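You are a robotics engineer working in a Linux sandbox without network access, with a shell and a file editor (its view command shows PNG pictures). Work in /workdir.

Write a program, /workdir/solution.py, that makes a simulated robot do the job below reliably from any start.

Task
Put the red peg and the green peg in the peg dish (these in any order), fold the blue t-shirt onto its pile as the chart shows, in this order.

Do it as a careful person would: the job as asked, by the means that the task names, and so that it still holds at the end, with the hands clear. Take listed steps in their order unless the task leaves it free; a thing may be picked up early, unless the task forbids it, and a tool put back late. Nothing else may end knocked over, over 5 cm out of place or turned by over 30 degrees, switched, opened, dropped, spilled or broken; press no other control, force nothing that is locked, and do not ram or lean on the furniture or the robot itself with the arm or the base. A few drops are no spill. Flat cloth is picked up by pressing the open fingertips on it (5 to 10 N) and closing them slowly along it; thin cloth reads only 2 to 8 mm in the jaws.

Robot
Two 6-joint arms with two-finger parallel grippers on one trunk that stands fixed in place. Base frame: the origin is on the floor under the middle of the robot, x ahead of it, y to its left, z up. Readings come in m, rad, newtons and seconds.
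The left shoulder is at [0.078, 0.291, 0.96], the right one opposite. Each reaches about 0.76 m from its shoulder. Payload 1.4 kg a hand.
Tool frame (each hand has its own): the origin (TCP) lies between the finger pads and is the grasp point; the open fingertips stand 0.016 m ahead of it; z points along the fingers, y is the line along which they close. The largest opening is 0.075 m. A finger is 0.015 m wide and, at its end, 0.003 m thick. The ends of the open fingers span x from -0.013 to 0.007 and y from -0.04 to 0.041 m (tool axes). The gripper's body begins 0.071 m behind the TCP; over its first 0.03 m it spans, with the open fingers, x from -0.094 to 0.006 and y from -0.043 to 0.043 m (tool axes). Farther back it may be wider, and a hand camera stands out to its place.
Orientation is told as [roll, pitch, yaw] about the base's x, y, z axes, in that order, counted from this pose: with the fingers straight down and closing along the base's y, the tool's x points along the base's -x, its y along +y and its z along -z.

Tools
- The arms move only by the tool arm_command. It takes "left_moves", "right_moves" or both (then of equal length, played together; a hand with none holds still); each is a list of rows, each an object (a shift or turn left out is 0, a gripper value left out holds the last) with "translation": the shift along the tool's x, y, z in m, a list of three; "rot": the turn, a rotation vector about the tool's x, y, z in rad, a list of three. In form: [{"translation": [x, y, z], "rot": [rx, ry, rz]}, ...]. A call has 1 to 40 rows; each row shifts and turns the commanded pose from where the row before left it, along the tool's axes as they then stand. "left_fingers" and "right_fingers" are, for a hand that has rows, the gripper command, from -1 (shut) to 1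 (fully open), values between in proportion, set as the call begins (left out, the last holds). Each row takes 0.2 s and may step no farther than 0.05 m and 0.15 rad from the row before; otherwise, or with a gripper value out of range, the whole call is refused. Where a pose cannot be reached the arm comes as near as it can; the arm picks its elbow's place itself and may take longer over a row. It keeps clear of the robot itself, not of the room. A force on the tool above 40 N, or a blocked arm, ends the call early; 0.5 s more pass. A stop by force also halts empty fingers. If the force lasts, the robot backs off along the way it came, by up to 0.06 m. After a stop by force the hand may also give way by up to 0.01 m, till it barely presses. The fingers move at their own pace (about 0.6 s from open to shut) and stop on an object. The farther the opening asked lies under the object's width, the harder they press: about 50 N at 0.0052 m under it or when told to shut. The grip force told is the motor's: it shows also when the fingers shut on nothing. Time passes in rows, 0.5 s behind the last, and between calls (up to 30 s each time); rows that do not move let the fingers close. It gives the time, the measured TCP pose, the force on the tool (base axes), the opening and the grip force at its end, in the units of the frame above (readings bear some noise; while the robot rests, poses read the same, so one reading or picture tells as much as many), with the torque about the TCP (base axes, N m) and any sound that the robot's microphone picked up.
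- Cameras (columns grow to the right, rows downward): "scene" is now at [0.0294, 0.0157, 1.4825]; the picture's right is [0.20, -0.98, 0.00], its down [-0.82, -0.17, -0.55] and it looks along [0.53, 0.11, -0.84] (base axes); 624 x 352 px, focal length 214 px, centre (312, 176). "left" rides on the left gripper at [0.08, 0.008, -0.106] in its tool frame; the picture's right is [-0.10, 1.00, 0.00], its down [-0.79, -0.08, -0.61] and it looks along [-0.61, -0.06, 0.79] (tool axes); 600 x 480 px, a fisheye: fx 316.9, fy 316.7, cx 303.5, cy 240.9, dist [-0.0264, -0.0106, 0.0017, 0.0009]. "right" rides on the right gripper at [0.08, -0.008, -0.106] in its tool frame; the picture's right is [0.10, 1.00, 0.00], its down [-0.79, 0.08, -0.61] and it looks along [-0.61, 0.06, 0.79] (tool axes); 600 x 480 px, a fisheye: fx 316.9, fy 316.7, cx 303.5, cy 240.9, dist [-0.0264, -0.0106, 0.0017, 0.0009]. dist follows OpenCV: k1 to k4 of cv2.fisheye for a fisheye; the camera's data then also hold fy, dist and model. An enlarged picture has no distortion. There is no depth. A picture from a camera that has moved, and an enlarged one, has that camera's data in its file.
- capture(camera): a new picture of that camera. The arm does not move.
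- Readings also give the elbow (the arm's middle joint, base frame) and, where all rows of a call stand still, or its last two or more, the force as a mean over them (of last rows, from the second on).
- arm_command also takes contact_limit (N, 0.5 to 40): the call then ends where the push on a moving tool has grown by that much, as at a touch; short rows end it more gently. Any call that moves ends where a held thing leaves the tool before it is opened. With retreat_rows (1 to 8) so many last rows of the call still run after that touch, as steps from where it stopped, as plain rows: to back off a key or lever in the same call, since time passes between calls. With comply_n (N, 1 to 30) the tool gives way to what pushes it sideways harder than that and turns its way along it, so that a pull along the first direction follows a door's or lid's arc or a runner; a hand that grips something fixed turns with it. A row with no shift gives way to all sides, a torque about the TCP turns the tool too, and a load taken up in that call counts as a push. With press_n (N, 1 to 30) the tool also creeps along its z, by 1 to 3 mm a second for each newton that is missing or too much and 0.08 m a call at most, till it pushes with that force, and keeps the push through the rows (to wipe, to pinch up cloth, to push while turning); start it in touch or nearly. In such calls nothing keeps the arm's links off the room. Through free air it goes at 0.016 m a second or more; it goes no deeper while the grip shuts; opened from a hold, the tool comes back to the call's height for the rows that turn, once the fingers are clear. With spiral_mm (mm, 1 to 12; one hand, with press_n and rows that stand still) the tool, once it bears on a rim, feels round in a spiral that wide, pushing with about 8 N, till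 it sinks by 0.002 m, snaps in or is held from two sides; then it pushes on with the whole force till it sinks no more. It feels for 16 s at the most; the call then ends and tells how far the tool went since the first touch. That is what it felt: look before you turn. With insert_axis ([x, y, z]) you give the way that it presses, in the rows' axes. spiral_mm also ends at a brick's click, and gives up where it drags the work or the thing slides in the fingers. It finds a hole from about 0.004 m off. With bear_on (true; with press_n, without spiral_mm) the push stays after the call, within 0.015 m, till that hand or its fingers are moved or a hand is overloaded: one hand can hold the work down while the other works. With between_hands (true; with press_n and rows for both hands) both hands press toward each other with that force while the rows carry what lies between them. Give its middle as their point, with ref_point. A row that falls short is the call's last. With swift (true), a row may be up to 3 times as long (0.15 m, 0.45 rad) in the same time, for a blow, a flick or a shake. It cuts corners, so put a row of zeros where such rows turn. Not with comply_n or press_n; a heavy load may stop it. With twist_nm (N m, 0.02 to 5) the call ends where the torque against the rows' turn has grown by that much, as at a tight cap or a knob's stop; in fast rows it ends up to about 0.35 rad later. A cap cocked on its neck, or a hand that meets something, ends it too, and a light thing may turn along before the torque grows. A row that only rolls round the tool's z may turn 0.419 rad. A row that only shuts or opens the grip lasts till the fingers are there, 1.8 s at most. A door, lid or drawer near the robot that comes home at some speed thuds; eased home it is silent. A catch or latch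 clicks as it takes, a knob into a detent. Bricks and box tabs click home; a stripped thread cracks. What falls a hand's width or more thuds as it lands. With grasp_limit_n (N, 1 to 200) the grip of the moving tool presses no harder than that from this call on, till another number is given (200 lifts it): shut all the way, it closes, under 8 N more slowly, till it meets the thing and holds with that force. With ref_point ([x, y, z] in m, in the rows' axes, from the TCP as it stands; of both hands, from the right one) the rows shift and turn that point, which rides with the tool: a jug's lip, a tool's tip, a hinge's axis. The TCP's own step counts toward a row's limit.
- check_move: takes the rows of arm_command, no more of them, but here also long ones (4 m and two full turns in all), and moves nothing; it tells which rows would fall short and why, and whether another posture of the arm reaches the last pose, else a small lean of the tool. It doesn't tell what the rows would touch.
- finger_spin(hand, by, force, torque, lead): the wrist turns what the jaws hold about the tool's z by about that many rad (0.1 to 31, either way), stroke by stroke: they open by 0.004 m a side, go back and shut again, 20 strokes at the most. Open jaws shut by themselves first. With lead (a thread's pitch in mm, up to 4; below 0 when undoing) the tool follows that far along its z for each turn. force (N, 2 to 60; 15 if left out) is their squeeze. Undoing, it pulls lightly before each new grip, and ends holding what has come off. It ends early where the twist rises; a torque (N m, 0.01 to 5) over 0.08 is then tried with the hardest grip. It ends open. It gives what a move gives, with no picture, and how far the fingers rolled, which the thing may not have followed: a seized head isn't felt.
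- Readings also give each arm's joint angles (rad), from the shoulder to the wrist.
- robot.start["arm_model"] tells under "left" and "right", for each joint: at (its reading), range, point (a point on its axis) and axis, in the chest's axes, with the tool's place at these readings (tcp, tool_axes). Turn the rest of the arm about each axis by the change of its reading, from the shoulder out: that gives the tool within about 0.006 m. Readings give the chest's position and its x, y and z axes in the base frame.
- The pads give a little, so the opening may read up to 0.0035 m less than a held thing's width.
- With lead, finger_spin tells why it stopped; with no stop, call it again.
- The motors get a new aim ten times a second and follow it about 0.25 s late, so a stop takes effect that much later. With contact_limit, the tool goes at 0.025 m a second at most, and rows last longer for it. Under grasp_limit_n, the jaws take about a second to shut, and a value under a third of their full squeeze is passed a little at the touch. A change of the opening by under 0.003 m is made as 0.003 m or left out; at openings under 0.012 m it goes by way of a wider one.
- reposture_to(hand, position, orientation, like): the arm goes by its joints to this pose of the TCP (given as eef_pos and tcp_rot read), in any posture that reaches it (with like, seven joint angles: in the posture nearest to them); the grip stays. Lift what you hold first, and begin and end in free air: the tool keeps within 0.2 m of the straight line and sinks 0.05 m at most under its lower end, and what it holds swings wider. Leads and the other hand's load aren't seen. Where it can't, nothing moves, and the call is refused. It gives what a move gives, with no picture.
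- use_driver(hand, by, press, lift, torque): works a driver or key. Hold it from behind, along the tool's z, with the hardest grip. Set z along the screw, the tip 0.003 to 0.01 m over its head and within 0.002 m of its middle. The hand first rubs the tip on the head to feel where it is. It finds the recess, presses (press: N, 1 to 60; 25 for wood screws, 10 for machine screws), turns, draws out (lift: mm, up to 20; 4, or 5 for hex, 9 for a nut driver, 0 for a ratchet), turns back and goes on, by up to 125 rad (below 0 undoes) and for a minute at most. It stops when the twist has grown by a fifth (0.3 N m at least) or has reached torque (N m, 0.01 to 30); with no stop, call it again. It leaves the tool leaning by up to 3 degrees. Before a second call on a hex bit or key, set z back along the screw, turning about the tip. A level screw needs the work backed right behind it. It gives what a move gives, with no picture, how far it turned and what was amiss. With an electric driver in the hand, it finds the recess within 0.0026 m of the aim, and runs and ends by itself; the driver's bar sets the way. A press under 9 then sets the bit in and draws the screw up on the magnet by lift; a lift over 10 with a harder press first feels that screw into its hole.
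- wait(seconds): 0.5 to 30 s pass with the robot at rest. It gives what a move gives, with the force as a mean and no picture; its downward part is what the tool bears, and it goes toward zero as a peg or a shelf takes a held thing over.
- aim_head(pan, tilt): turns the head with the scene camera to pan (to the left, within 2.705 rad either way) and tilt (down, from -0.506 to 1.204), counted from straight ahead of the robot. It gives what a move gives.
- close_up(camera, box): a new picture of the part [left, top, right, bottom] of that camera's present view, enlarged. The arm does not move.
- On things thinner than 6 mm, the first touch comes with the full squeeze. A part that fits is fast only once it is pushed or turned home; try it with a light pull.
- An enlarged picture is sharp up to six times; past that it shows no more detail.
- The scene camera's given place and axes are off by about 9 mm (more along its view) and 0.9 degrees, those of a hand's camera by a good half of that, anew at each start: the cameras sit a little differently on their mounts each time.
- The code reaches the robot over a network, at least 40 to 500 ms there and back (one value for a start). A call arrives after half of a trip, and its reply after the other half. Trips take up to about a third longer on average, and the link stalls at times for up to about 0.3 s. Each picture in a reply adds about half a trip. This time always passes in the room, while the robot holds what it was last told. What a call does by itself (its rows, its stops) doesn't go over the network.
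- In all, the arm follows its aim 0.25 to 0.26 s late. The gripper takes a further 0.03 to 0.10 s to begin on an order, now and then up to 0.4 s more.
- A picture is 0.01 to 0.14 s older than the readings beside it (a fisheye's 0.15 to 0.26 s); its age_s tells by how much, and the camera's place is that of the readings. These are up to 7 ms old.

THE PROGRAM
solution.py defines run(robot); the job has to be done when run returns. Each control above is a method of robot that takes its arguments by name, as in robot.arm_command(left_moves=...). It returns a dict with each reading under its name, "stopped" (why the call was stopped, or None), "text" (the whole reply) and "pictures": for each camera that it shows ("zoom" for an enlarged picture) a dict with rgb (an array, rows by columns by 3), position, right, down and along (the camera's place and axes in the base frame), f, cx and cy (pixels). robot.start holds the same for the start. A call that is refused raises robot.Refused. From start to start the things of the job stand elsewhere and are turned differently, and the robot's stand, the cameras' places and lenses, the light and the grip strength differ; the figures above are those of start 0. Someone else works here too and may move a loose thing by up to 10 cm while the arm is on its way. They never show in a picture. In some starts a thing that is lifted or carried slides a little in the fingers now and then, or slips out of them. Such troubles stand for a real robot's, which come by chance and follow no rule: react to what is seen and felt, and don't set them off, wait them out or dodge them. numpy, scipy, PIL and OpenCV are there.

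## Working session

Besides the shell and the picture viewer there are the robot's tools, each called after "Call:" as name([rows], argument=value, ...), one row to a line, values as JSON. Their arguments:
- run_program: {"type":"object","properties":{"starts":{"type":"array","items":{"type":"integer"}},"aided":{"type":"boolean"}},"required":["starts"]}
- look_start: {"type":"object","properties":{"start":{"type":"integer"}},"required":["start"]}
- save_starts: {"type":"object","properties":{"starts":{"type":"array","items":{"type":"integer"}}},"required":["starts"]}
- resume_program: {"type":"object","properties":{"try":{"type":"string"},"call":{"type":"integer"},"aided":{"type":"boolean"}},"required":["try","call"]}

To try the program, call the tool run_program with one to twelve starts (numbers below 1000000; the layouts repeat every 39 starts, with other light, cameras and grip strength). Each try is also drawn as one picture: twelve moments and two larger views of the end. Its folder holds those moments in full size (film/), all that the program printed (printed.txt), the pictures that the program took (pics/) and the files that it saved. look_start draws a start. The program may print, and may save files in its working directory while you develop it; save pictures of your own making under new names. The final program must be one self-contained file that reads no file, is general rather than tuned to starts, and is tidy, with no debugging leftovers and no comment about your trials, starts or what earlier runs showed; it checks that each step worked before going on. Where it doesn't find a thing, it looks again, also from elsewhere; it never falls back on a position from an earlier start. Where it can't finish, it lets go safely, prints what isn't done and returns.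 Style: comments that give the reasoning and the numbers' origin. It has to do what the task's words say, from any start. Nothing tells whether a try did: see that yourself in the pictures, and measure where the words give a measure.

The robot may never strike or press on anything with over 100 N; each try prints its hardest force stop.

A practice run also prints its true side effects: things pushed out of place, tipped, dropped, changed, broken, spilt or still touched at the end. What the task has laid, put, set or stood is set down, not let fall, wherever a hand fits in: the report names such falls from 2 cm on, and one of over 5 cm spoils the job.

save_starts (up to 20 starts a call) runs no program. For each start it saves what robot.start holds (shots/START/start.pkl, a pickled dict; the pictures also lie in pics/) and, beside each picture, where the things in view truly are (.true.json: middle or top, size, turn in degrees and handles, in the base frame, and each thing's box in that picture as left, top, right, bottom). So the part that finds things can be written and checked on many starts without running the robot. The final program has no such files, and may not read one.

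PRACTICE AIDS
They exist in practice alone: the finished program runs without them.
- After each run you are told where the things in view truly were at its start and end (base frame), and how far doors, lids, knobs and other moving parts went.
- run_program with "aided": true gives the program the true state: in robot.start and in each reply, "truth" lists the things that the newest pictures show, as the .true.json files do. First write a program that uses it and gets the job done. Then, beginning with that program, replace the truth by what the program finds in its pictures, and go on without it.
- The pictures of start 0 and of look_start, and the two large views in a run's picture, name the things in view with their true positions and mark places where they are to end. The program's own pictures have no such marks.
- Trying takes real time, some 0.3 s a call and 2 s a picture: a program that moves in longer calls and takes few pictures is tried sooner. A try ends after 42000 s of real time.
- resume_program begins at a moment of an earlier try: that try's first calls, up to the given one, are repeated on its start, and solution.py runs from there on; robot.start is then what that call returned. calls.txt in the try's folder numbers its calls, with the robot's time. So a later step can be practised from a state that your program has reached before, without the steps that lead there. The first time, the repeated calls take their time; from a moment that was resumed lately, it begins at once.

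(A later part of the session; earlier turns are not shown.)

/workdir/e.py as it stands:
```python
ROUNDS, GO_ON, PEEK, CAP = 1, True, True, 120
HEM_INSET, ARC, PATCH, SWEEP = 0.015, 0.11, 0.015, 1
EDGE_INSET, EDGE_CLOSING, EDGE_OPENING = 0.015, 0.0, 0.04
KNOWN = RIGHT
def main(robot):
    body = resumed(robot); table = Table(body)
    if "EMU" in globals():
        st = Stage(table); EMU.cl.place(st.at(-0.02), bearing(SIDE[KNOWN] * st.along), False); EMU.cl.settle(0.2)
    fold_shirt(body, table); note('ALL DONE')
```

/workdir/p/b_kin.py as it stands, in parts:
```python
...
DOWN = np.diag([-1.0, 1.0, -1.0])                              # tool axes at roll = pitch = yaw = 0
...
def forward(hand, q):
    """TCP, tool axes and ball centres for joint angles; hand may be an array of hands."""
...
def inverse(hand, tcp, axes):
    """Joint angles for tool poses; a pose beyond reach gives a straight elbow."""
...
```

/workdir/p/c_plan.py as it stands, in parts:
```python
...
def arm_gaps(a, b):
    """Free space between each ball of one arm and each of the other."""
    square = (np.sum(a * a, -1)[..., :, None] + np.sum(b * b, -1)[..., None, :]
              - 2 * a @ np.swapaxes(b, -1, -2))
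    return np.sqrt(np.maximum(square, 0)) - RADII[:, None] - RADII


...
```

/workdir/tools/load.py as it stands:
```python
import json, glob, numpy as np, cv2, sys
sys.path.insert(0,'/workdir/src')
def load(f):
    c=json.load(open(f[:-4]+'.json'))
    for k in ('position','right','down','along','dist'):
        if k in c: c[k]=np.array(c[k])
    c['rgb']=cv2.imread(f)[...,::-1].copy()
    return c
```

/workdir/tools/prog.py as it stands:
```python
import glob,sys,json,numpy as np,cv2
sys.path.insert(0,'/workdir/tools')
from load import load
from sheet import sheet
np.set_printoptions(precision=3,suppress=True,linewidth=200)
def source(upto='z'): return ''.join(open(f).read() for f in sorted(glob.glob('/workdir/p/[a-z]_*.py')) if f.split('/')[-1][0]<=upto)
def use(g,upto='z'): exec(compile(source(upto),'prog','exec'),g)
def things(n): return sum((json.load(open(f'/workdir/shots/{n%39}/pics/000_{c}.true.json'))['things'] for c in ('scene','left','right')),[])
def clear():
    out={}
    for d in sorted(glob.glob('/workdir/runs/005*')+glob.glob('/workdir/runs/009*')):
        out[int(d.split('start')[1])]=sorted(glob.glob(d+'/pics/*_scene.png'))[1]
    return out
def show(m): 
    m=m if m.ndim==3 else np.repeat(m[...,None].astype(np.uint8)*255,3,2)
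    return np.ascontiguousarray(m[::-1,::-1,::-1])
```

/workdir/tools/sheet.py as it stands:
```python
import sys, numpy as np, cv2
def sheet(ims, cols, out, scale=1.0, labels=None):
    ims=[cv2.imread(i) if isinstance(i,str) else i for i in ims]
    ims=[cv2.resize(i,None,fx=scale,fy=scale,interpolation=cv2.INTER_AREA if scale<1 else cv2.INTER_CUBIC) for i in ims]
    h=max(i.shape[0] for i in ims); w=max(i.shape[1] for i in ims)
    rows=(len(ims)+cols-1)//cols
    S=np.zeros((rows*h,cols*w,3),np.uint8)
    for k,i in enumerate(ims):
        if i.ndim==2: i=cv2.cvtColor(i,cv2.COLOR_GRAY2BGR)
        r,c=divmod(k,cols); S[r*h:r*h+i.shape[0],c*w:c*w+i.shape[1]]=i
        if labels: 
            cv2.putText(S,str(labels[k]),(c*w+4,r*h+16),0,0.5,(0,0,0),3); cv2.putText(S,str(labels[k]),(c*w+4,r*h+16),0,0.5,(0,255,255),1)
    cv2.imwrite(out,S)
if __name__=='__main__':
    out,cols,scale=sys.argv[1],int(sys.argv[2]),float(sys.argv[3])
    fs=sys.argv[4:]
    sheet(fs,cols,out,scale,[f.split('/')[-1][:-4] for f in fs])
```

View /workdir/view/a.png

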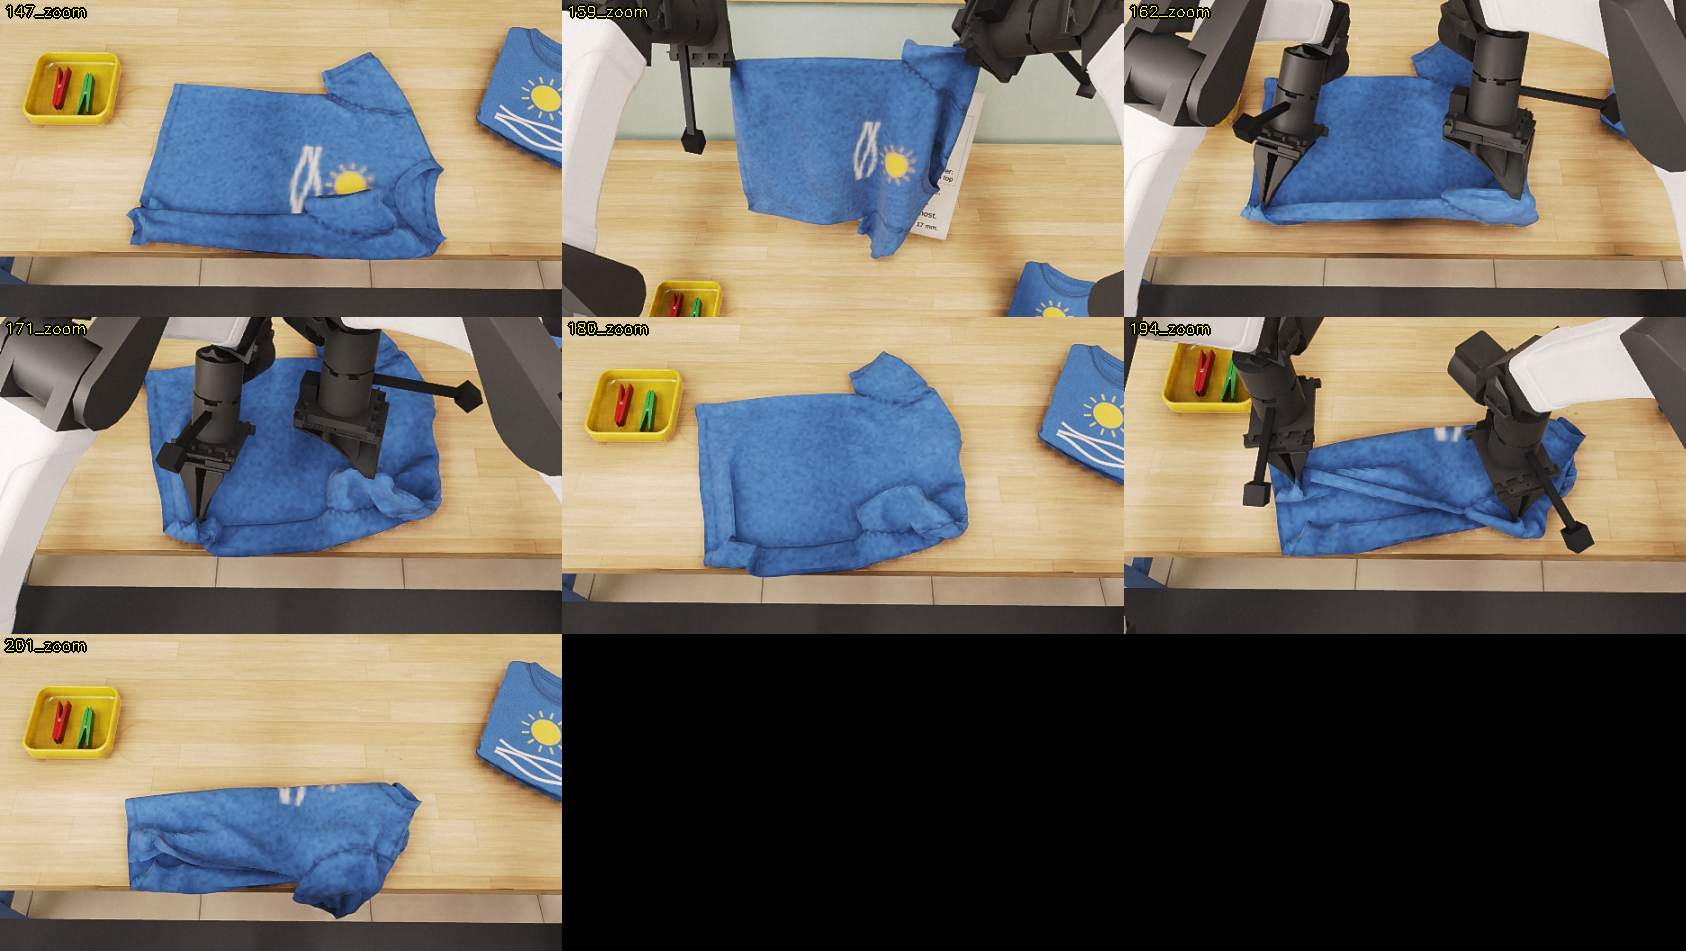

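```bash
cd /workdir && ls runs/015_start19/pics/*.png | xargs -n1 basename | tr '\n' ' '; P=runs/015_start19/pics; python tools/sheet.py view/a.png 5 0.6 $(ls $P/*left.png $P/*right.png | sort | tail -n +3 | head -20); grep -v "lag mm\|TRUE\|mount\|capture\|close_up\|stops so" runs/015_start19/log.txt | cut -c1-170 | awk '/^ 51 /{f=1} f' | head -40
```

```text
143_left.png 144_right.png 146_scene.png 147_zoom.png 149_left.png 150_right.png 154_left.png 155_right.png 159_zoom.png 160_scene.png 162_zoom.png 171_zoom.png 172_left.png 173_right.png 177_left.png 178_right.png 180_zoom.png 183_left.png 184_right.png 189_left.png 190_right.png 194_zoom.png 195_left.png 196_right.png 201_zoom.png 205_left.png 206_right.png 214_left.png 215_right.png 218_left.png 219_right.png  51 t=228.7 cpu 0.0 real 134 arm_command left_moves=1 left_fingers=-0.2 right_moves=1 right_fingers=-0.2
      l p=[0.318 0.19  0.773] F=[-0.9, -0.1, 0.8] w=0.0303
      r p=[ 0.271 -0.08   0.762] F=[0.0, -0.6, 13.0] w=0.03
   # lead fault 0.0017
 52 t=230.4 cpu 0.0 real 37 arm_command left_moves=4 right_moves=4
      l p=[0.27  0.188 0.813] F=[0.2, 0.8, -1.7] w=0.0303
      r p=[ 0.211 -0.102  0.781] F=[-0.7, -1.5, 0.1] w=0.03
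   # transit fault -0.0
 53 t=232.6 cpu 0.0 real 21 arm_command left_moves=7 right_moves=7 swift=True
      l p=[0.161 0.469 1.042] F=[1.6, -0.4, -1.1] w=0.0303
      r p=[ 0.164 -0.474  1.019] F=[1.6, -1.8, 1.6] w=0.03
   # box 0.1542 0.4145 taper -2.5217 [0.191 0.434]
   # transit fault 0.001
 55 t=235.8 cpu 0.1 real 7 arm_command left_moves=12 left_fingers=0.07 right_moves=12 right_fingers=0.07 swift=True
      l p=[0.358 0.275 0.871] F=[-0.6, -0.4, 1.0] w=0.0403
      r p=[0.363 0.079 0.856] F=[-5.5, -5.8, -2.4] w=0.04
      !! left hand out of reach, approached as far as the arm can: row 10 (row 10: the arm would meet the other arm; short by 0.023 m and 0.175 rad)
      !! right hand out of reach, approached as far as the arm can: row 10 (row 10: the arm would meet the other arm; short by 0.061 m and 0.192 rad)
 56 t=236.8 cpu 0.0 real 3 reposture_to hand=left position=[0.3577, 0.275, 0.8711] orientation=[0.136, 0.141, -0.777]
 57 t=237.7 cpu 0.0 real 2 reposture_to hand=right position=[0.3633, 0.0794, 0.8564] orientation=[0.017, -0.206, 1.232]
   # shift [-0.01   0.002] misfit 0.0219
   # pinch 0 [0.349 0.197] closing 17.6244 tilt 0.225
   # shift [-0.021  0.012] misfit 0.0489
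   # pinch 1 [0.255 0.195] closing -178.7458 tilt 0.225
   # press fault 0.0104
 60 t=239.5 cpu 0.1 real 3 arm_command left_moves=12 right_moves=12
      l p=[0.357 0.275 0.871] F=[0.3, 0.3, 0.9] w=0.0403
      r p=[0.363 0.08  0.857] F=[-0.1, 0.2, 1.1] w=0.04
      !! left hand out of reach, approached as far as the arm can: row 1 (row 1: the arm would meet the other arm; short by 0.023 m and 0.017 rad)
      !! right hand out of reach, approached as far as the arm can: row 1 (row 1: the arm would meet the other arm; short by 0.038 m and 0.017 rad)
 61 t=240.5 cpu 0.0 real 2 reposture_to hand=left position=[0.3574, 0.2753, 0.8713] orientation=[0.134, 0.141, -0.775]
 62 t=241.4 cpu 0.0 real 2 reposture_to hand=right position=[0.3628, 0.0799, 0.8569] orientation=[0.017, -0.206, 1.234]
 63 t=243.0 cpu 0.0 real 4 arm_command left_moves=4 right_moves=4
      l p=[0.355 0.272 0.861] F=[-0.4, 0.4, 0.3] w=0.0403
      r p=[0.356 0.072 0.837] F=[1.0, 0.5, 0.7] w=0.04
 64 t=244.4 cpu 0.0 real 3 arm_command left_moves=3 right_moves=3
      l p=[0.353 0.268 0.85 ] F=[-1.2, 1.1, 0.5] w=0.0403
      r p=[0.351 0.065 0.817] F=[2.7, 3.1, 0.7] w=0.04
 65 t=245.7 cpu 0.0 real 3 arm_command left_moves=1 left_fingers=-1.0 right_moves=1 right_fingers=-1.0
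      l p=[0.353 0.268 0.85 ] F=[1.4, 0.0, 0.9] w=0.0
```

View /workdir/view/a.png

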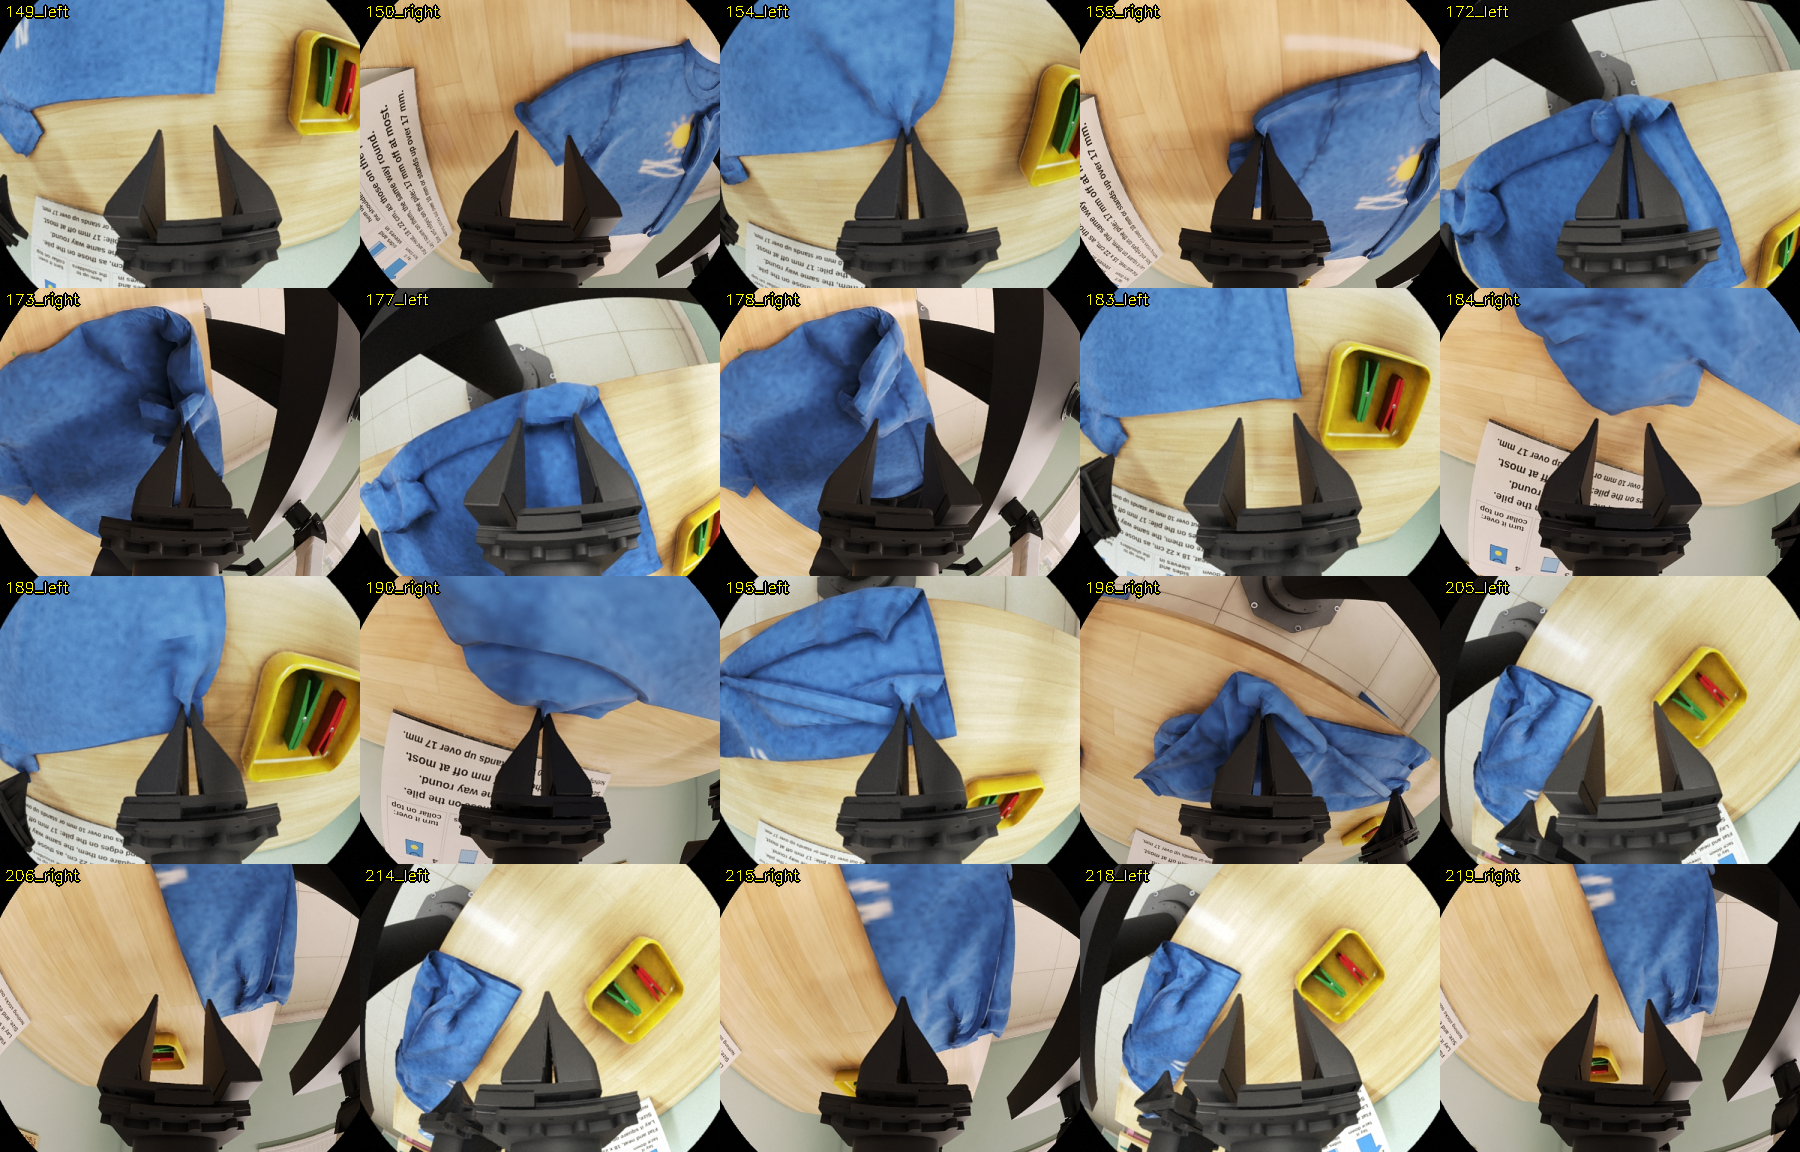

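```bash
cd /workdir && cat > /tmp/m.py <<'E'
import sys; sys.path.insert(0,'/workdir/tools')
import prog, numpy as np
G={}; prog.use(G,'d'); globals().update(G)
def B(h,p,r): return forward(h,inverse(h,np.array(p),Rotation.from_euler('xyz',r).as_matrix()@DOWN))[2]
for l,r in [(([0.2542, 0.1355, 0.7985],[0.047, 0.714, -0.161]),([0.3019, -0.0787, 0.8413],[0.481, 0.07, 1.279])),(([0.3577, 0.275, 0.8711],[0.136, 0.141, -0.777]),([0.3633, 0.0794, 0.8564],[0.017, -0.206, 1.232]))]:
    a,b=B(0,*l),B(1,*r); g=arm_gaps(a,b); 
    for k in np.argsort(g.ravel())[:4]: i,j=np.unravel_index(k,g.shape); print(i,j,g[i,j].round(3),a[i],b[j])
    print()
E
python /tmp/m.py; cat tools/coll.py | head -40; grep -h "would meet the other arm" runs/0*/log.txt | wc -l; grep -h -A3 "check_move" runs/009_start14/log.txt | head -20 | cut -c1-250
```

```text
17 3 0.061 [0.434 0.081 0.952] [ 0.387 -0.018  0.898]
17 10 0.063 [0.434 0.081 0.952] [ 0.391 -0.049  0.985]
10 4 0.063 [0.393 0.105 0.895] [ 0.34  -0.002  0.924]
10 3 0.064 [0.393 0.105 0.895] [ 0.387 -0.018  0.898]

3 4 0.013 [0.393 0.185 0.94 ] [0.358 0.144 0.956]
3 3 0.02 [0.393 0.185 0.94 ] [0.411 0.125 0.955]
5 4 0.023 [0.369 0.209 0.945] [0.358 0.144 0.956]
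9 4 0.032 [0.389 0.22  0.988] [0.358 0.144 0.956]

import pickle,glob,sys,re,numpy as np
sys.path.insert(0,'src'); from kin import *
np.set_printoptions(precision=3,suppress=True,linewidth=200)
TOOL=np.array([[0,0,0,.014],[-.008,0,-.025,.025],[-.025,0,-.05,.035]]+[[x,y,-.085,.022] for x in(-.078,-.044,-.01) for y in(-.028,.028)]+[[-.044,0,-.125,.034],[-.044,0,-.166,.038],[.08,0,-.106,.016],[.05,0,-.115,.01],[.02,0,-.125,.01]])
def balls(h,p,R):
    q=ik(h,p,R); s=SIDE[h]; a=-s*q[0]; u=np.array([np.cos(a),np.sin(a),0]); d=lambda t:np.sin(t)*u+[0,0,np.cos(t)]
    sh=np.array([.06,.3*s,.96])+L0*u; el=sh+L1*d(q[1]); wp=el+L2*d(q[1]+q[2]-BEND)
    return np.r_[np.c_[p+TOOL[:,:3]@R.T,TOOL[:,3]],[[*(el+(wp-el)*k),.04] for k in np.linspace(0,1,6)]]
def gap(A,B): D=np.linalg.norm(A[:,None,:3]-B[None,:,:3],axis=2)-A[:,3:]-B[:,3]; return D.min(),np.unravel_index(D.argmin(),D.shape)
def body(A,zl=0.87):
    lo,hi=np.array([-.3,-.41,zl]),np.array([.157,.41,.893]); D=np.linalg.norm(A[:,:3]-np.clip(A[:,:3],lo,hi),axis=1)-A[:,3]; return D.min(),D.argmin()
ok1=[];ok2=[];b1=[];b2=[]
for f in glob.glob('runs/009*/Q.pkl'):
    for goal,cmd,t in pickle.load(open(f,'rb')):
        if 'short' not in t:
            B={h:balls(h,*g[-1]) for h,g in goal.items()}
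            for h in B: ok1.append((*body(B[h]),B[h][body(B[h])[1]]))
            if len(B)==2: ok2.append(gap(*B.values())[0])
            continue
        L=t.split('\n'); m=[re.match(r"(\w+) hand would fall short: row 2 \(row 2: the arm would meet the (\w+).*?short by ([\d.]+) m and ([\d.]+)",l) for l in L]
        if not all(m) or any(float(k[4])>0.05 for k in m): continue
        P={h:g[-1] for h,g in goal.items()}
        for k in m:
            g=goal[k[1]]; d=g[0][0]-g[1][0]; P[k[1]]=(g[1][0]+d/np.linalg.norm(d)*float(k[3]),g[1][1])
        if any(ik(h,*P[h]) is None for h in P): continue
        B={h:balls(h,*P[h]) for h in P}
        if m[0][2]=='robot': A=B[m[0][1]]; b1.append((*body(A),A[body(A)[1]],P[m[0][1]][0]))
        elif len(B)==2: b2.append(gap(*B.values()))
print('ok body',[(round(a[0],3),int(a[1])) for a in sorted(ok1,key=lambda a:a[0])[:12]],len(ok1))
print('ok arms',np.sort(ok2)[:15],len(ok2))
for a in sorted(b1,key=lambda a:a[0])[::2]: print('body',round(a[0],3),a[1],a[2],a[3])
print([(round(float(a[0]),3),*map(int,a[1])) for a in sorted(b2)])
162
```

```bash
cd /workdir && python tools/coll.py | grep -v "^body" | cut -c1-900; grep -n "check_move" -B22 -A6 runs/009_start14/solution.py | tail -50; python - <<'E'
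import pickle
Q=pickle.load(open('/workdir/runs/009_start14/Q.pkl','rb'))
for g,c,t in [q for q in Q if 'other arm' in q[2]][:3]: print(t)
E
```

```text
ok body [(np.float64(-0.028), 2), (np.float64(-0.016), 11), (np.float64(-0.016), 11), (np.float64(-0.016), 11), (np.float64(-0.015), 11), (np.float64(-0.014), 11), (np.float64(-0.013), 11), (np.float64(-0.012), 11), (np.float64(-0.012), 11), (np.float64(-0.011), 11), (np.float64(-0.011), 11), (np.float64(-0.01), 11)] 770
ok arms [-0.041 -0.033 -0.028 -0.025 -0.025 -0.024 -0.023 -0.023 -0.022 -0.021 -0.017 -0.016 -0.015 -0.015 -0.015] 277
[(-0.022, 3, 3), (-0.022, 3, 4), (-0.02, 11, 2), (-0.018, 4, 11), (-0.015, 5, 3), (-0.014, 11, 8), (-0.011, 5, 4), (-0.01, 11, 2), (-0.009, 19, 17), (-0.009, 11, 10), (-0.008, 17, 19), (-0.006, 11, 4), (-0.005, 7, 8), (-0.003, 10, 4), (-0.002, 19, 16), (-0.0, 12, 12), (-0.0, 11, 12), (0.001, 10, 4), (0.002, 10, 3), (0.002, 9, 4), (0.003, 4, 4), (0.004, 11, 2), (0.004, 10, 3), (0.005, 3, 11), (0.006, 4, 6), (0.006, 4, 8), (0.006, 11, 2), (0.006, 4, 2), (0.009, 19, 19), (0.009, 11, 3), (0.01, 7, 3), (0.012, 7, 4), (0.012, 7, 11), (0.012, 13, 3), (0.014, 3, 3), (0.014, 3, 4), (0.015, 11, 3), (0.015, 19, 19), (0.016, 6, 6), (0.017, 7, 3), (0.018, 10, 19), (0.018, 10, 11), (0.018, 4, 12), (0.018, 14, 19), (0.019, 2, 11), (0.02, 11, 3), (0.02, 3, 8), (0.02, 7, 4), (0.02, 12, 3), (0.02, 4, 4), (0.021, 3, 4), (0.021, 3, 4), (0.021, 19, 19), (0.022, 12, 4), (0.023, 17, 19), (0.023, 11, 4), (0.024
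129-    go('park',**PARK); robot.aim_head(pan=0,tilt=1.0)
130-    r=robot.capture(camera='scene'); c=r['pictures']['scene']; pickle.dump(r.get('truth'),open('truth.pkl','wb')); b.snap('scene',[136,75,488,273])
131-    o=ortho(c,0.1,0.9,-0.7,0.7,0.005).astype(int); wood=(o[...,0]>o[...,2]+35)&(o[...,2]>0.35*o[...,0])&(o[...,1]>0.6*o[...,0])
132-    d=cv2.distanceTransform(cv2.medianBlur(wood.astype(np.uint8),3),2,5)*0.005
133-    for h in SIDE:
134-        n=0
135-        for it in range(3000):
136-            xy=rg.uniform([0.3,-0.5],[0.7,0.5]); i,j=int((0.9-xy[0])/0.005),int((0.7-xy[1])/0.005)
137-            t=rg.uniform(-0.3,0.6); R=ori(np.arctan2(xy[1]-0.3*SIDE[h],xy[0]-0.06)+rg.uniform(-1.6,1.6),t)
138-            p=np.r_[xy,TZ]-R[:,2]*0.016+[0,0,0.007*abs(np.sin(t))]; cam=p+R@[0.09,0,-0.106]
139-            if d[i,j]<0.07 or cam[0]<0.24 or (cam[2]<0.84 and d[int((0.9-cam[0])/0.005),int((0.7-cam[1])/0.005)]<0.05) or not(ok(h,p,R) and ok(h,p+[0,0,0.15],R)): continue
140-            if any(np.linalg.norm(xy-np.array(u['centre'][:2]))<0.07 for u in r.get('truth',[]) if 'centre' in u): continue
141-            go('high',fingers=-0.1,**{h:(p+[0,0,0.15],R)}); go('hover',**{h:(p+[0,0,0.02],R)})
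142-            uv=project(c,p); b.snap('scene',[int(uv[0])-52,int(uv[1])-30,int(uv[0])+52,int(uv[1])+29]); b.snap(h)
143-            go('press1',n=3,**{h:(p-[0,0,0.012],R)}); go('press2',n=1,**{h:(p-[0,0,0.022],R)}); go('shut',n=1,fingers=-1,**{h:(None,None)})
144-            b.snap('scene',[int(uv[0])-52,int(uv[1])-30,int(uv[0])+52,int(uv[1])+29]); b.snap(h)
145-            go('up',**{h:(p+[0,0,0.15],R)}); n+=1
146-            pickle.dump(D,open('D.pkl','wb'))
147-            if n==4: break
148-        go('park',**{h:PARK[h]})
149-    def ask(goal):
150-        kw={h+'_moves':b.rows(g,b.cmd[h]) for h,g in goal.items()}
151:        try: t=robot.check_move(**kw); Q.append((goal,dict(b.cmd),t['text'])); log('CHECK',{k:v for k,v in t.items() if k=='text' or len(Q)==1})
152-        except robot.Refused as e: log('REFUSED',e)
153-    def pose(h,p):
154-        for k in range(200):
155-            R=ori(np.arctan2(p[1]-0.3*SIDE[h],p[0]-0.06)+rg.uniform(-2,2),rg.uniform(-0.6,0.7))@Rot.from_rotvec([rg.normal()*0.15,0,0]).as_matrix()
156-            if ok(h,p,R): return p,R
157-    for k in range(100):
```

```bash
cd /workdir && sed -n 70,200p sim/kern.src | grep -n "^def " ; awk '/^def step/,0' sim/kern.src; sed -n 73,100p sim/cloth.py; grep -n "def cloth" -A14 sim/draw.py | cut -c1-260
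```

```text
22:def forces(n: int, x: V, v: V, acc: V, nh: int, H: I, rest: F, kb: float, yld: float, damp: float, nt: int, T: I, air: float, mass: float):
43:def substeps(ns: int, dt: float, n: int, x: V, v: V, xo: V, acc: V, ne: int, E: I, L0: F, al: float, m: int, ci: I, cw: V, cn: V, th: float, mu: float,
96:def raster(nt: int, T: I, s: V, col: V, W: int, Hh: int, zb: F, out: V, idb: I, base: int):
113:def tangles(n: int, x: V, nt: int, T: I, ne: int, E: I, EO: I, Q: F, qb: F, mark: I, G: V) -> int:
    def step(s, ai=None, aw=None, a0=None, a1=None):
        """10 ms"""
        if ai is None: ai = np.zeros(3, 'i'); aw = a0 = a1 = np.zeros((0, 4), 'f')
        kb = s.rho * 9.81 * s.Lb**3 * 1.155; dt = 0.01 / 12; al = 1 / (2 + s.mass / (s.ks * dt * dt))
        for k in range(3):
            s.due -= 1
            if s.due <= 0:
                s.vmax = K.fastest(s.n, s.v); s.due = int(np.clip(0.9 / (s.vmax + 0.05), 1, 4)); s.tick += 1
                s.m = K.detect(s.x, s.v, len(T), T, len(VC) // 16, VC, len(EC) // 16, EC, s.th, s.due * 0.004, s.P, s.Q, s.pb, s.qb, s.ci, s.cw, s.cn, s.cap)
                if s.tick % (2 if s.cnt else 12) == 0: s.cnt = K.tangles(s.n, s.x, len(T), T, len(EC) // 16, EC, EO, s.Q, s.qb, s.mark, s.G)
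                K.normals(s.n, s.x, len(T), T, s.vn); s.flips = K.sides(s.m, s.ci, s.cw, s.cn, s.x, s.uv, s.vn, s.hk, s.hv, s.tick, s.th, s.deep)
                if s.cnt and s.loose: s.m = K.drop(s.m, s.ci, s.cw, s.cn, s.mark, s.deep)
            K.forces(s.n, s.x, s.v, s.acc, len(H), H, s.rest, kb, s.yld, kb * 0.003, len(T), T, s.air, s.mass)
            if s.cnt: s.acc += s.G * s.icm
            K.substeps(4, dt, s.n, s.x, s.v, s.xo, s.acc, len(E), E, s.L0, al, s.m, s.ci, s.cw, s.cn, s.th, s.mu, len(aw), ai, aw, a0 + (a1 - a0) * np.float32(k / 3), a0 + (a1 - a0) * np.float32((k + 1) / 3), len(s.box) // 3, s.box, s.push, s.mut, s.deep)
    def settle(s, t):
        for _ in range(round(t * 100)): s.step()
    def carry(s, ids, way, times):
        """simple test drive: vertices ids follow the waypoints"""
        ai = np.repeat(np.array(ids, 'i'), 3); aw = v4([[1, 0, 0, 1]] * len(ids)); p = s.x[ids].copy()
        for q, t in zip(way, times):
            q = v4(q); n = round(t * 100)
            for k in range(n): s.step(ai, aw, p + (q - p) * np.float32(k / n), p + (q - p) * np.float32((k + 1) / n))
            p = q
26:    def cloth(s, X):
27-        X = X[:, :3].astype(float)
28-        for k in (0, 1):
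29-            t = T[LAY == k]; n = np.cross(X[t[:, 1]] - X[t[:, 0]], X[t[:, 2]] - X[t[:, 0]]); N = np.zeros_like(X)
30-            for j in range(3): np.add.at(N, t[:, j], n)
31-            N /= np.linalg.norm(N, axis=1, keepdims=True) + 1e-12; N *= np.sign(np.sum(N * (s.c['position'] - X), 1))[:, None]
32-            s.add(X, t, np.c_[UV, 0.55 + 0.5 * np.clip(N @ LIGHT, -0.3, 1)], 10 + 2 * k)
33-    def box(s, c, size, R, col, step=0.03, base=2):
34-        for k in range(3):
35-            i, j = (k + 1) % 3, (k + 2) % 3; a, b = (np.linspace(-size[u] / 2, size[u] / 2, int(size[u] / step) + 2) for u in (i, j)); A, B = (g.ravel() for g in np.meshgrid(a, b, indexing='ij'))
36-            ix = np.arange(len(A)).reshape(len(a), len(b)); q = ix[:-1, :-1].ravel(); m = len(b); Tr = np.r_[np.c_[q, q + 1, q + m], np.c_[q + 1, q + m + 1, q + m]]
37-            for g in (-1, 1):
38-                o = c + R[:, k] * g * size[k] / 2
39-                if (s.c['position'] - o) @ R[:, k] * g <= 0: continue
40-                P = o + A[:, None] * R[:, i] + B[:, None] * R[:, j]; sh = 0.62 + 0.4 * max(LIGHT @ R[:, k] * g, -0.2)
```

```bash
cd /workdir && sed -n 91,164p sim/kern.src; sed -n 1,25p sim/draw.py | cut -c1-240; sed -n 41,70p sim/draw.py | cut -c1-240
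```

```text
def forces(n: int, x: V, v: V, acc: V, nh: int, H: I, rest: F, kb: float, yld: float, damp: float, nt: int, T: I, air: float, mass: float):
    for i in range(n): acc[i] = vec(0, 0, -9.81 * mass)
    for h in range(nh):
        a = H[4*h]; b = H[4*h+1]; c = H[4*h+2]; d = H[4*h+3]
        e = x[b] - x[a]; p = x[c] - x[a]; q = x[d] - x[a]
        n1 = cross(e, p); n2 = cross(q, e); ee = dot(e, e); L = sqrt(ee)
        th = atan2(dot(cross(n1, n2), e) / L, dot(n1, n2))
        lim = 0.15 * HMESH * HMESH * HMESH * HMESH
        g1 = n1 * (-L / max(dot(n1, n1), lim)); g2 = n2 * (-L / max(dot(n2, n2), lim))
        s = dot(p, e) / ee; t = dot(q, e) / ee
        ga = g1 * (s - 1) + g2 * (t - 1); gb = g1 * (-s) - g2 * t
        r = _clamp(rest[h], th - 0.15, th + 0.15); rest[h] = r
        M = -kb * (th + yld * (th - r) / 0.15) - damp * (dot(ga, v[a]) + dot(gb, v[b]) + dot(g1, v[c]) + dot(g2, v[d]))
        acc[a] += ga * M; acc[b] += gb * M; acc[c] += g1 * M; acc[d] += g2 * M
    for k in range(nt):
        a = T[3*k]; b = T[3*k+1]; c = T[3*k+2]
        N = cross(x[b] - x[a], x[c] - x[a]); A = _len(N) + 1e-12; N = N / A
        u = dot(v[a] + v[b] + v[c], N) / 3
        f = N * (-air * A / 6 * u * (0.6 + abs(u)))
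        acc[a] += f; acc[b] += f; acc[c] += f
    for i in range(n): acc[i] = acc[i] / mass
def substeps(ns: int, dt: float, n: int, x: V, v: V, xo: V, acc: V, ne: int, E: I, L0: F, al: float, m: int, ci: I, cw: V, cn: V, th: float, mu: float,
             na: int, ai: I, aw: V, a0: V, a1: V, nb: int, box: V, push: V, mut: float, deep: I):
    for it in range(ns):
        for i in range(n):
            xo[i] = x[i]; x[i] += (v[i] + acc[i] * dt) * dt
        for e in range(ne):
            a = E[2*e]; b = E[2*e+1]; d = x[b] - x[a]
            d = d * ((1 - L0[e] / (_len(d) + 1e-9)) * al)
            x[a] += d; x[b] -= d
        f = (it + 1.0) / ns; nd = 0
        for k in range(na):
            a = ai[3*k]; b = ai[3*k+1]; c = ai[3*k+2]; w = aw[k]
            d = (a0[k] * (1 - f) + a1[k] * f - x[a] * w.x - x[b] * w.y - x[c] * w.z) * (w.w / dot(w, w))
            x[a] += d * w.x; x[b] += d * w.y; x[c] += d * w.z
        for k in range(m):
            a = ci[4*k]; b = ci[4*k+1]; c = ci[4*k+2]; g = ci[4*k+3]; w = cw[k]; N = cn[k]
            d = x[a] * w.x + x[b] * w.y + x[c] * w.z + x[g] * w.w
            pen = th - dot(d, N)
            if pen <= 0: continue
            if pen > 0.15 * th:
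                deep[nd] = k; nd += 1
            d = d - (xo[a] * w.x + xo[b] * w.y + xo[c] * w.z + xo[g] * w.w)
            dn = dot(d, N)
            pen = min(pen, max(-dn, 0.0) + 0.1 * pen + max(pen - 0.3 * th, 0.0) * 0.6 + 0.00001)
            d = d - N * dn
            d = (N * pen - d * min(1.0, mu * pen / (_len(d) + 1e-12))) / (dot(w, w) + w.w * w.w)
            x[a] += d * w.x; x[b] += d * w.y; x[c] += d * w.z; x[g] += d * w.w
        for k in range(nb):
            C = box[3*k]; S = box[3*k+1]; U = box[3*k+2]; W = vec(-U.y, U.x, 0)
            for i in range(n):
                r = x[i] - C
                if r.z > S.z + C.w: continue
                q = vec(dot(r, U), dot(r, W), r.z)
                d = q - min(max(q, -S), S); L = _len(d)
                if L >= C.w: continue
                if L < 1e-6:
                    N = vec(0, 0, 1); pen = 0.0002
                else:
                    N = (U * d.x + W * d.y + vec(0, 0, d.z)) / L; pen = min(C.w - L, 0.001)
                d = x[i] - xo[i]; d = d - N * dot(d, N)
                d = N * pen - d * min(1.0, mut * pen / (_len(d) + 1e-12))
                x[i] += d; push[k] -= d
        for z in range(2):
          for u2 in range(nd):
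            k = deep[u2]
            a = ci[4*k]; b = ci[4*k+1]; c = ci[4*k+2]; g = ci[4*k+3]; w = cw[k]; N = cn[k]
            pen = 0.7 * th - dot(x[a] * w.x + x[b] * w.y + x[c] * w.z + x[g] * w.w, N)
            if pen <= 0: continue
            d = N * (min(pen, 0.0005) / (dot(w, w) + w.w * w.w))
            x[a] += d * w.x; x[b] += d * w.y; x[c] += d * w.z; x[g] += d * w.w
        for i in range(n):
            u = (x[i] - xo[i]) / dt
            v[i] = u * min(0.9995, 3.0 / (_len(u) + 1e-9))
import numpy as np, cv2, sys
sys.path.insert(0, '/workdir/src')
from cloth import *
import cloth
def proj(c, P):
    d = P - c['position']; x, y, z = d @ c['right'], d @ c['down'], d @ c['along']
    if c.get('model') == 'fisheye':
        r = np.hypot(x, y) + 1e-12; t = np.arctan2(r, z); k = c['dist']; td = t * (1 + k[0] * t**2 + k[1] * t**4 + k[2] * t**6 + k[3] * t**8)
        return v4(np.c_[c['cx'] + c['f'] * td * x / r, c['cy'] + c['fy'] * td * y / r, np.where(t < 1.5, np.linalg.norm(d, axis=1), -1)])
    zz = np.maximum(z, 1e-3)
    return v4(np.c_[c['cx'] + c['f'] * x / zz, c['cy'] + c['f'] * y / zz, z])
def texture():
    t = np.zeros((2, 460, 500, 3), np.uint8); t[:] = (62, 112, 178); px = lambda x, y: (int(250 + x * 1000), int(y * 1000))
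    cv2.circle(t[0], px(0, 0.33), 22, (235, 205, 70), -1)
    for a in np.arange(12) * np.pi / 6: cv2.line(t[0], px(.028 * np.cos(a), .33 + .028 * np.sin(a)), px(.04 * np.cos(a), .33 + .04 * np.sin(a)), (225, 200, 90), 2)
    for k in range(3):
        x = np.linspace(-.07, .07, 30); cv2.polylines(t[0], [np.array([px(u, .232 + .016 * k + .008 * np.sin(u * 50 + 2 * k)) for u in x])], False, (215, 215, 220), 5)
    for k, dip in enumerate((50, 18)):
        cv2.line(t[k], px(-.2, .016), px(.2, .016), (50, 92, 150), 2); cv2.ellipse(t[k], px(0, .43), (61, dip + 6), 0, 0, 360, (50, 92, 152), 13)
    return t
TEX = texture(); LIGHT = np.array([-0.3, 0.25, 0.92])
class Canvas:
    def __init__(s, c, W, H):
        s.c, s.W, s.H = c, W, H; s.z = np.full(W * H, 9, 'f'); s.o = np.zeros((W * H, 4), 'f'); s.id = np.zeros(W * H, 'i')
    def add(s, P, Tr, col, base=2): K.raster(len(Tr), np.ascontiguousarray(Tr, 'i'), proj(s.c, P), v4(col), s.W, s.H, s.z, s.o, s.id, base)
                if base == 10: s.add(P, Tr, np.c_[-(P - c) @ R[:, 0], 0.32 + (P - c) @ R[:, 1], np.full(len(P), sh)], 10)
                else: s.add(P, Tr, np.tile(np.array(col) * sh, (len(P), 1)))
    def image(s):
        o = s.o[:, :3].copy(); o[s.id == 0] = (150, 145, 130); m = s.id >= 10; u = s.o[m]
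        o[m] = TEX[(s.id[m] - 10) // 2, np.clip(u[:, 1] * 1000, 0, 459).astype(int), np.clip(250 + u[:, 0] * 1000, 0, 499).astype(int)] * u[:, 2:3]
        z = s.z.reshape(s.H, s.W); r = s.c['f'] / 200; ao = np.clip((z - cv2.erode(z, np.ones((3, 3)))) * 60 - 0.15, 0, 1) ; ao = cv2.GaussianBlur(ao, (0, 0), max(0.7, r * 0.4))
        return np.clip(o.reshape(s.H, s.W, 3) * (1 - 0.8 * ao[..., None]), 0, 255).astype(np.uint8)
def look(pos, at, f, W, H):
    a = np.array(at, float) - pos; a /= np.linalg.norm(a); r = np.cross(a, [0.01, 0, 1.0]); r /= np.linalg.norm(r)
    return dict(position=np.array(pos, float), along=a, right=r, down=np.cross(a, r), f=f, cx=W / 2, cy=H / 2)
def quick(cl, pos=(0.03, 0, 1.48), at=(0.45, 0, 0.8), f=420, W=360, H=300):
    c = Canvas(look(pos, at, f, W, H), W, H)
    for k in range(len(cl.box) // 3):
        C, S, U = cl.box[3 * k:3 * k + 3, :3]; c.box(C.astype(float), np.minimum(2 * (S + 0.006), 1.5), np.array([U, [-U[1], U[0], 0], [0, 0, 1]]).T, (222, 186, 130) if k == 0 else (140, 150, 140), 0.1)
    c.cloth(cl.x); return c.image()[..., ::-1]
```

```bash
cd /workdir; ls; wc -l p/*.py sim/*.py sim/kern.src tools/*.py e.py; nproc; free -g
```

```text
build.sh
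e.py
e1.py
emu.sh
p
pics
rep.sh
runs
shots
sim
solution.py
src
start0
tools
view
    49 p/a_head.py
    82 p/b_kin.py
   162 p/c_plan.py
   156 p/d_see.py
   178 p/e_arms.py
   135 p/f_pegs.py
   140 p/g_cloth.py
   314 p/h_fold.py
    96 sim/cloth.py
    55 sim/draw.py
   168 sim/emu.py
   185 sim/jit.py
     8 sim/mkheap.py
    14 sim/t1.py
     9 sim/t2.py
    11 sim/t3.py
    21 sim/t4.py
   252 sim/kern.src
    32 tools/coll.py
    46 tools/dev.py
    26 tools/fake.py
    17 tools/held.py
     8 tools/load.py
    20 tools/mklay.py
    16 tools/prog.py
    17 tools/sheet.py
    22 tools/stiff.py
     9 e.py
  2248 total
2
               total        used        free      shared  buff/cache   available
Mem:               3           0           3           0           0           3
Swap:              0           0           0
```

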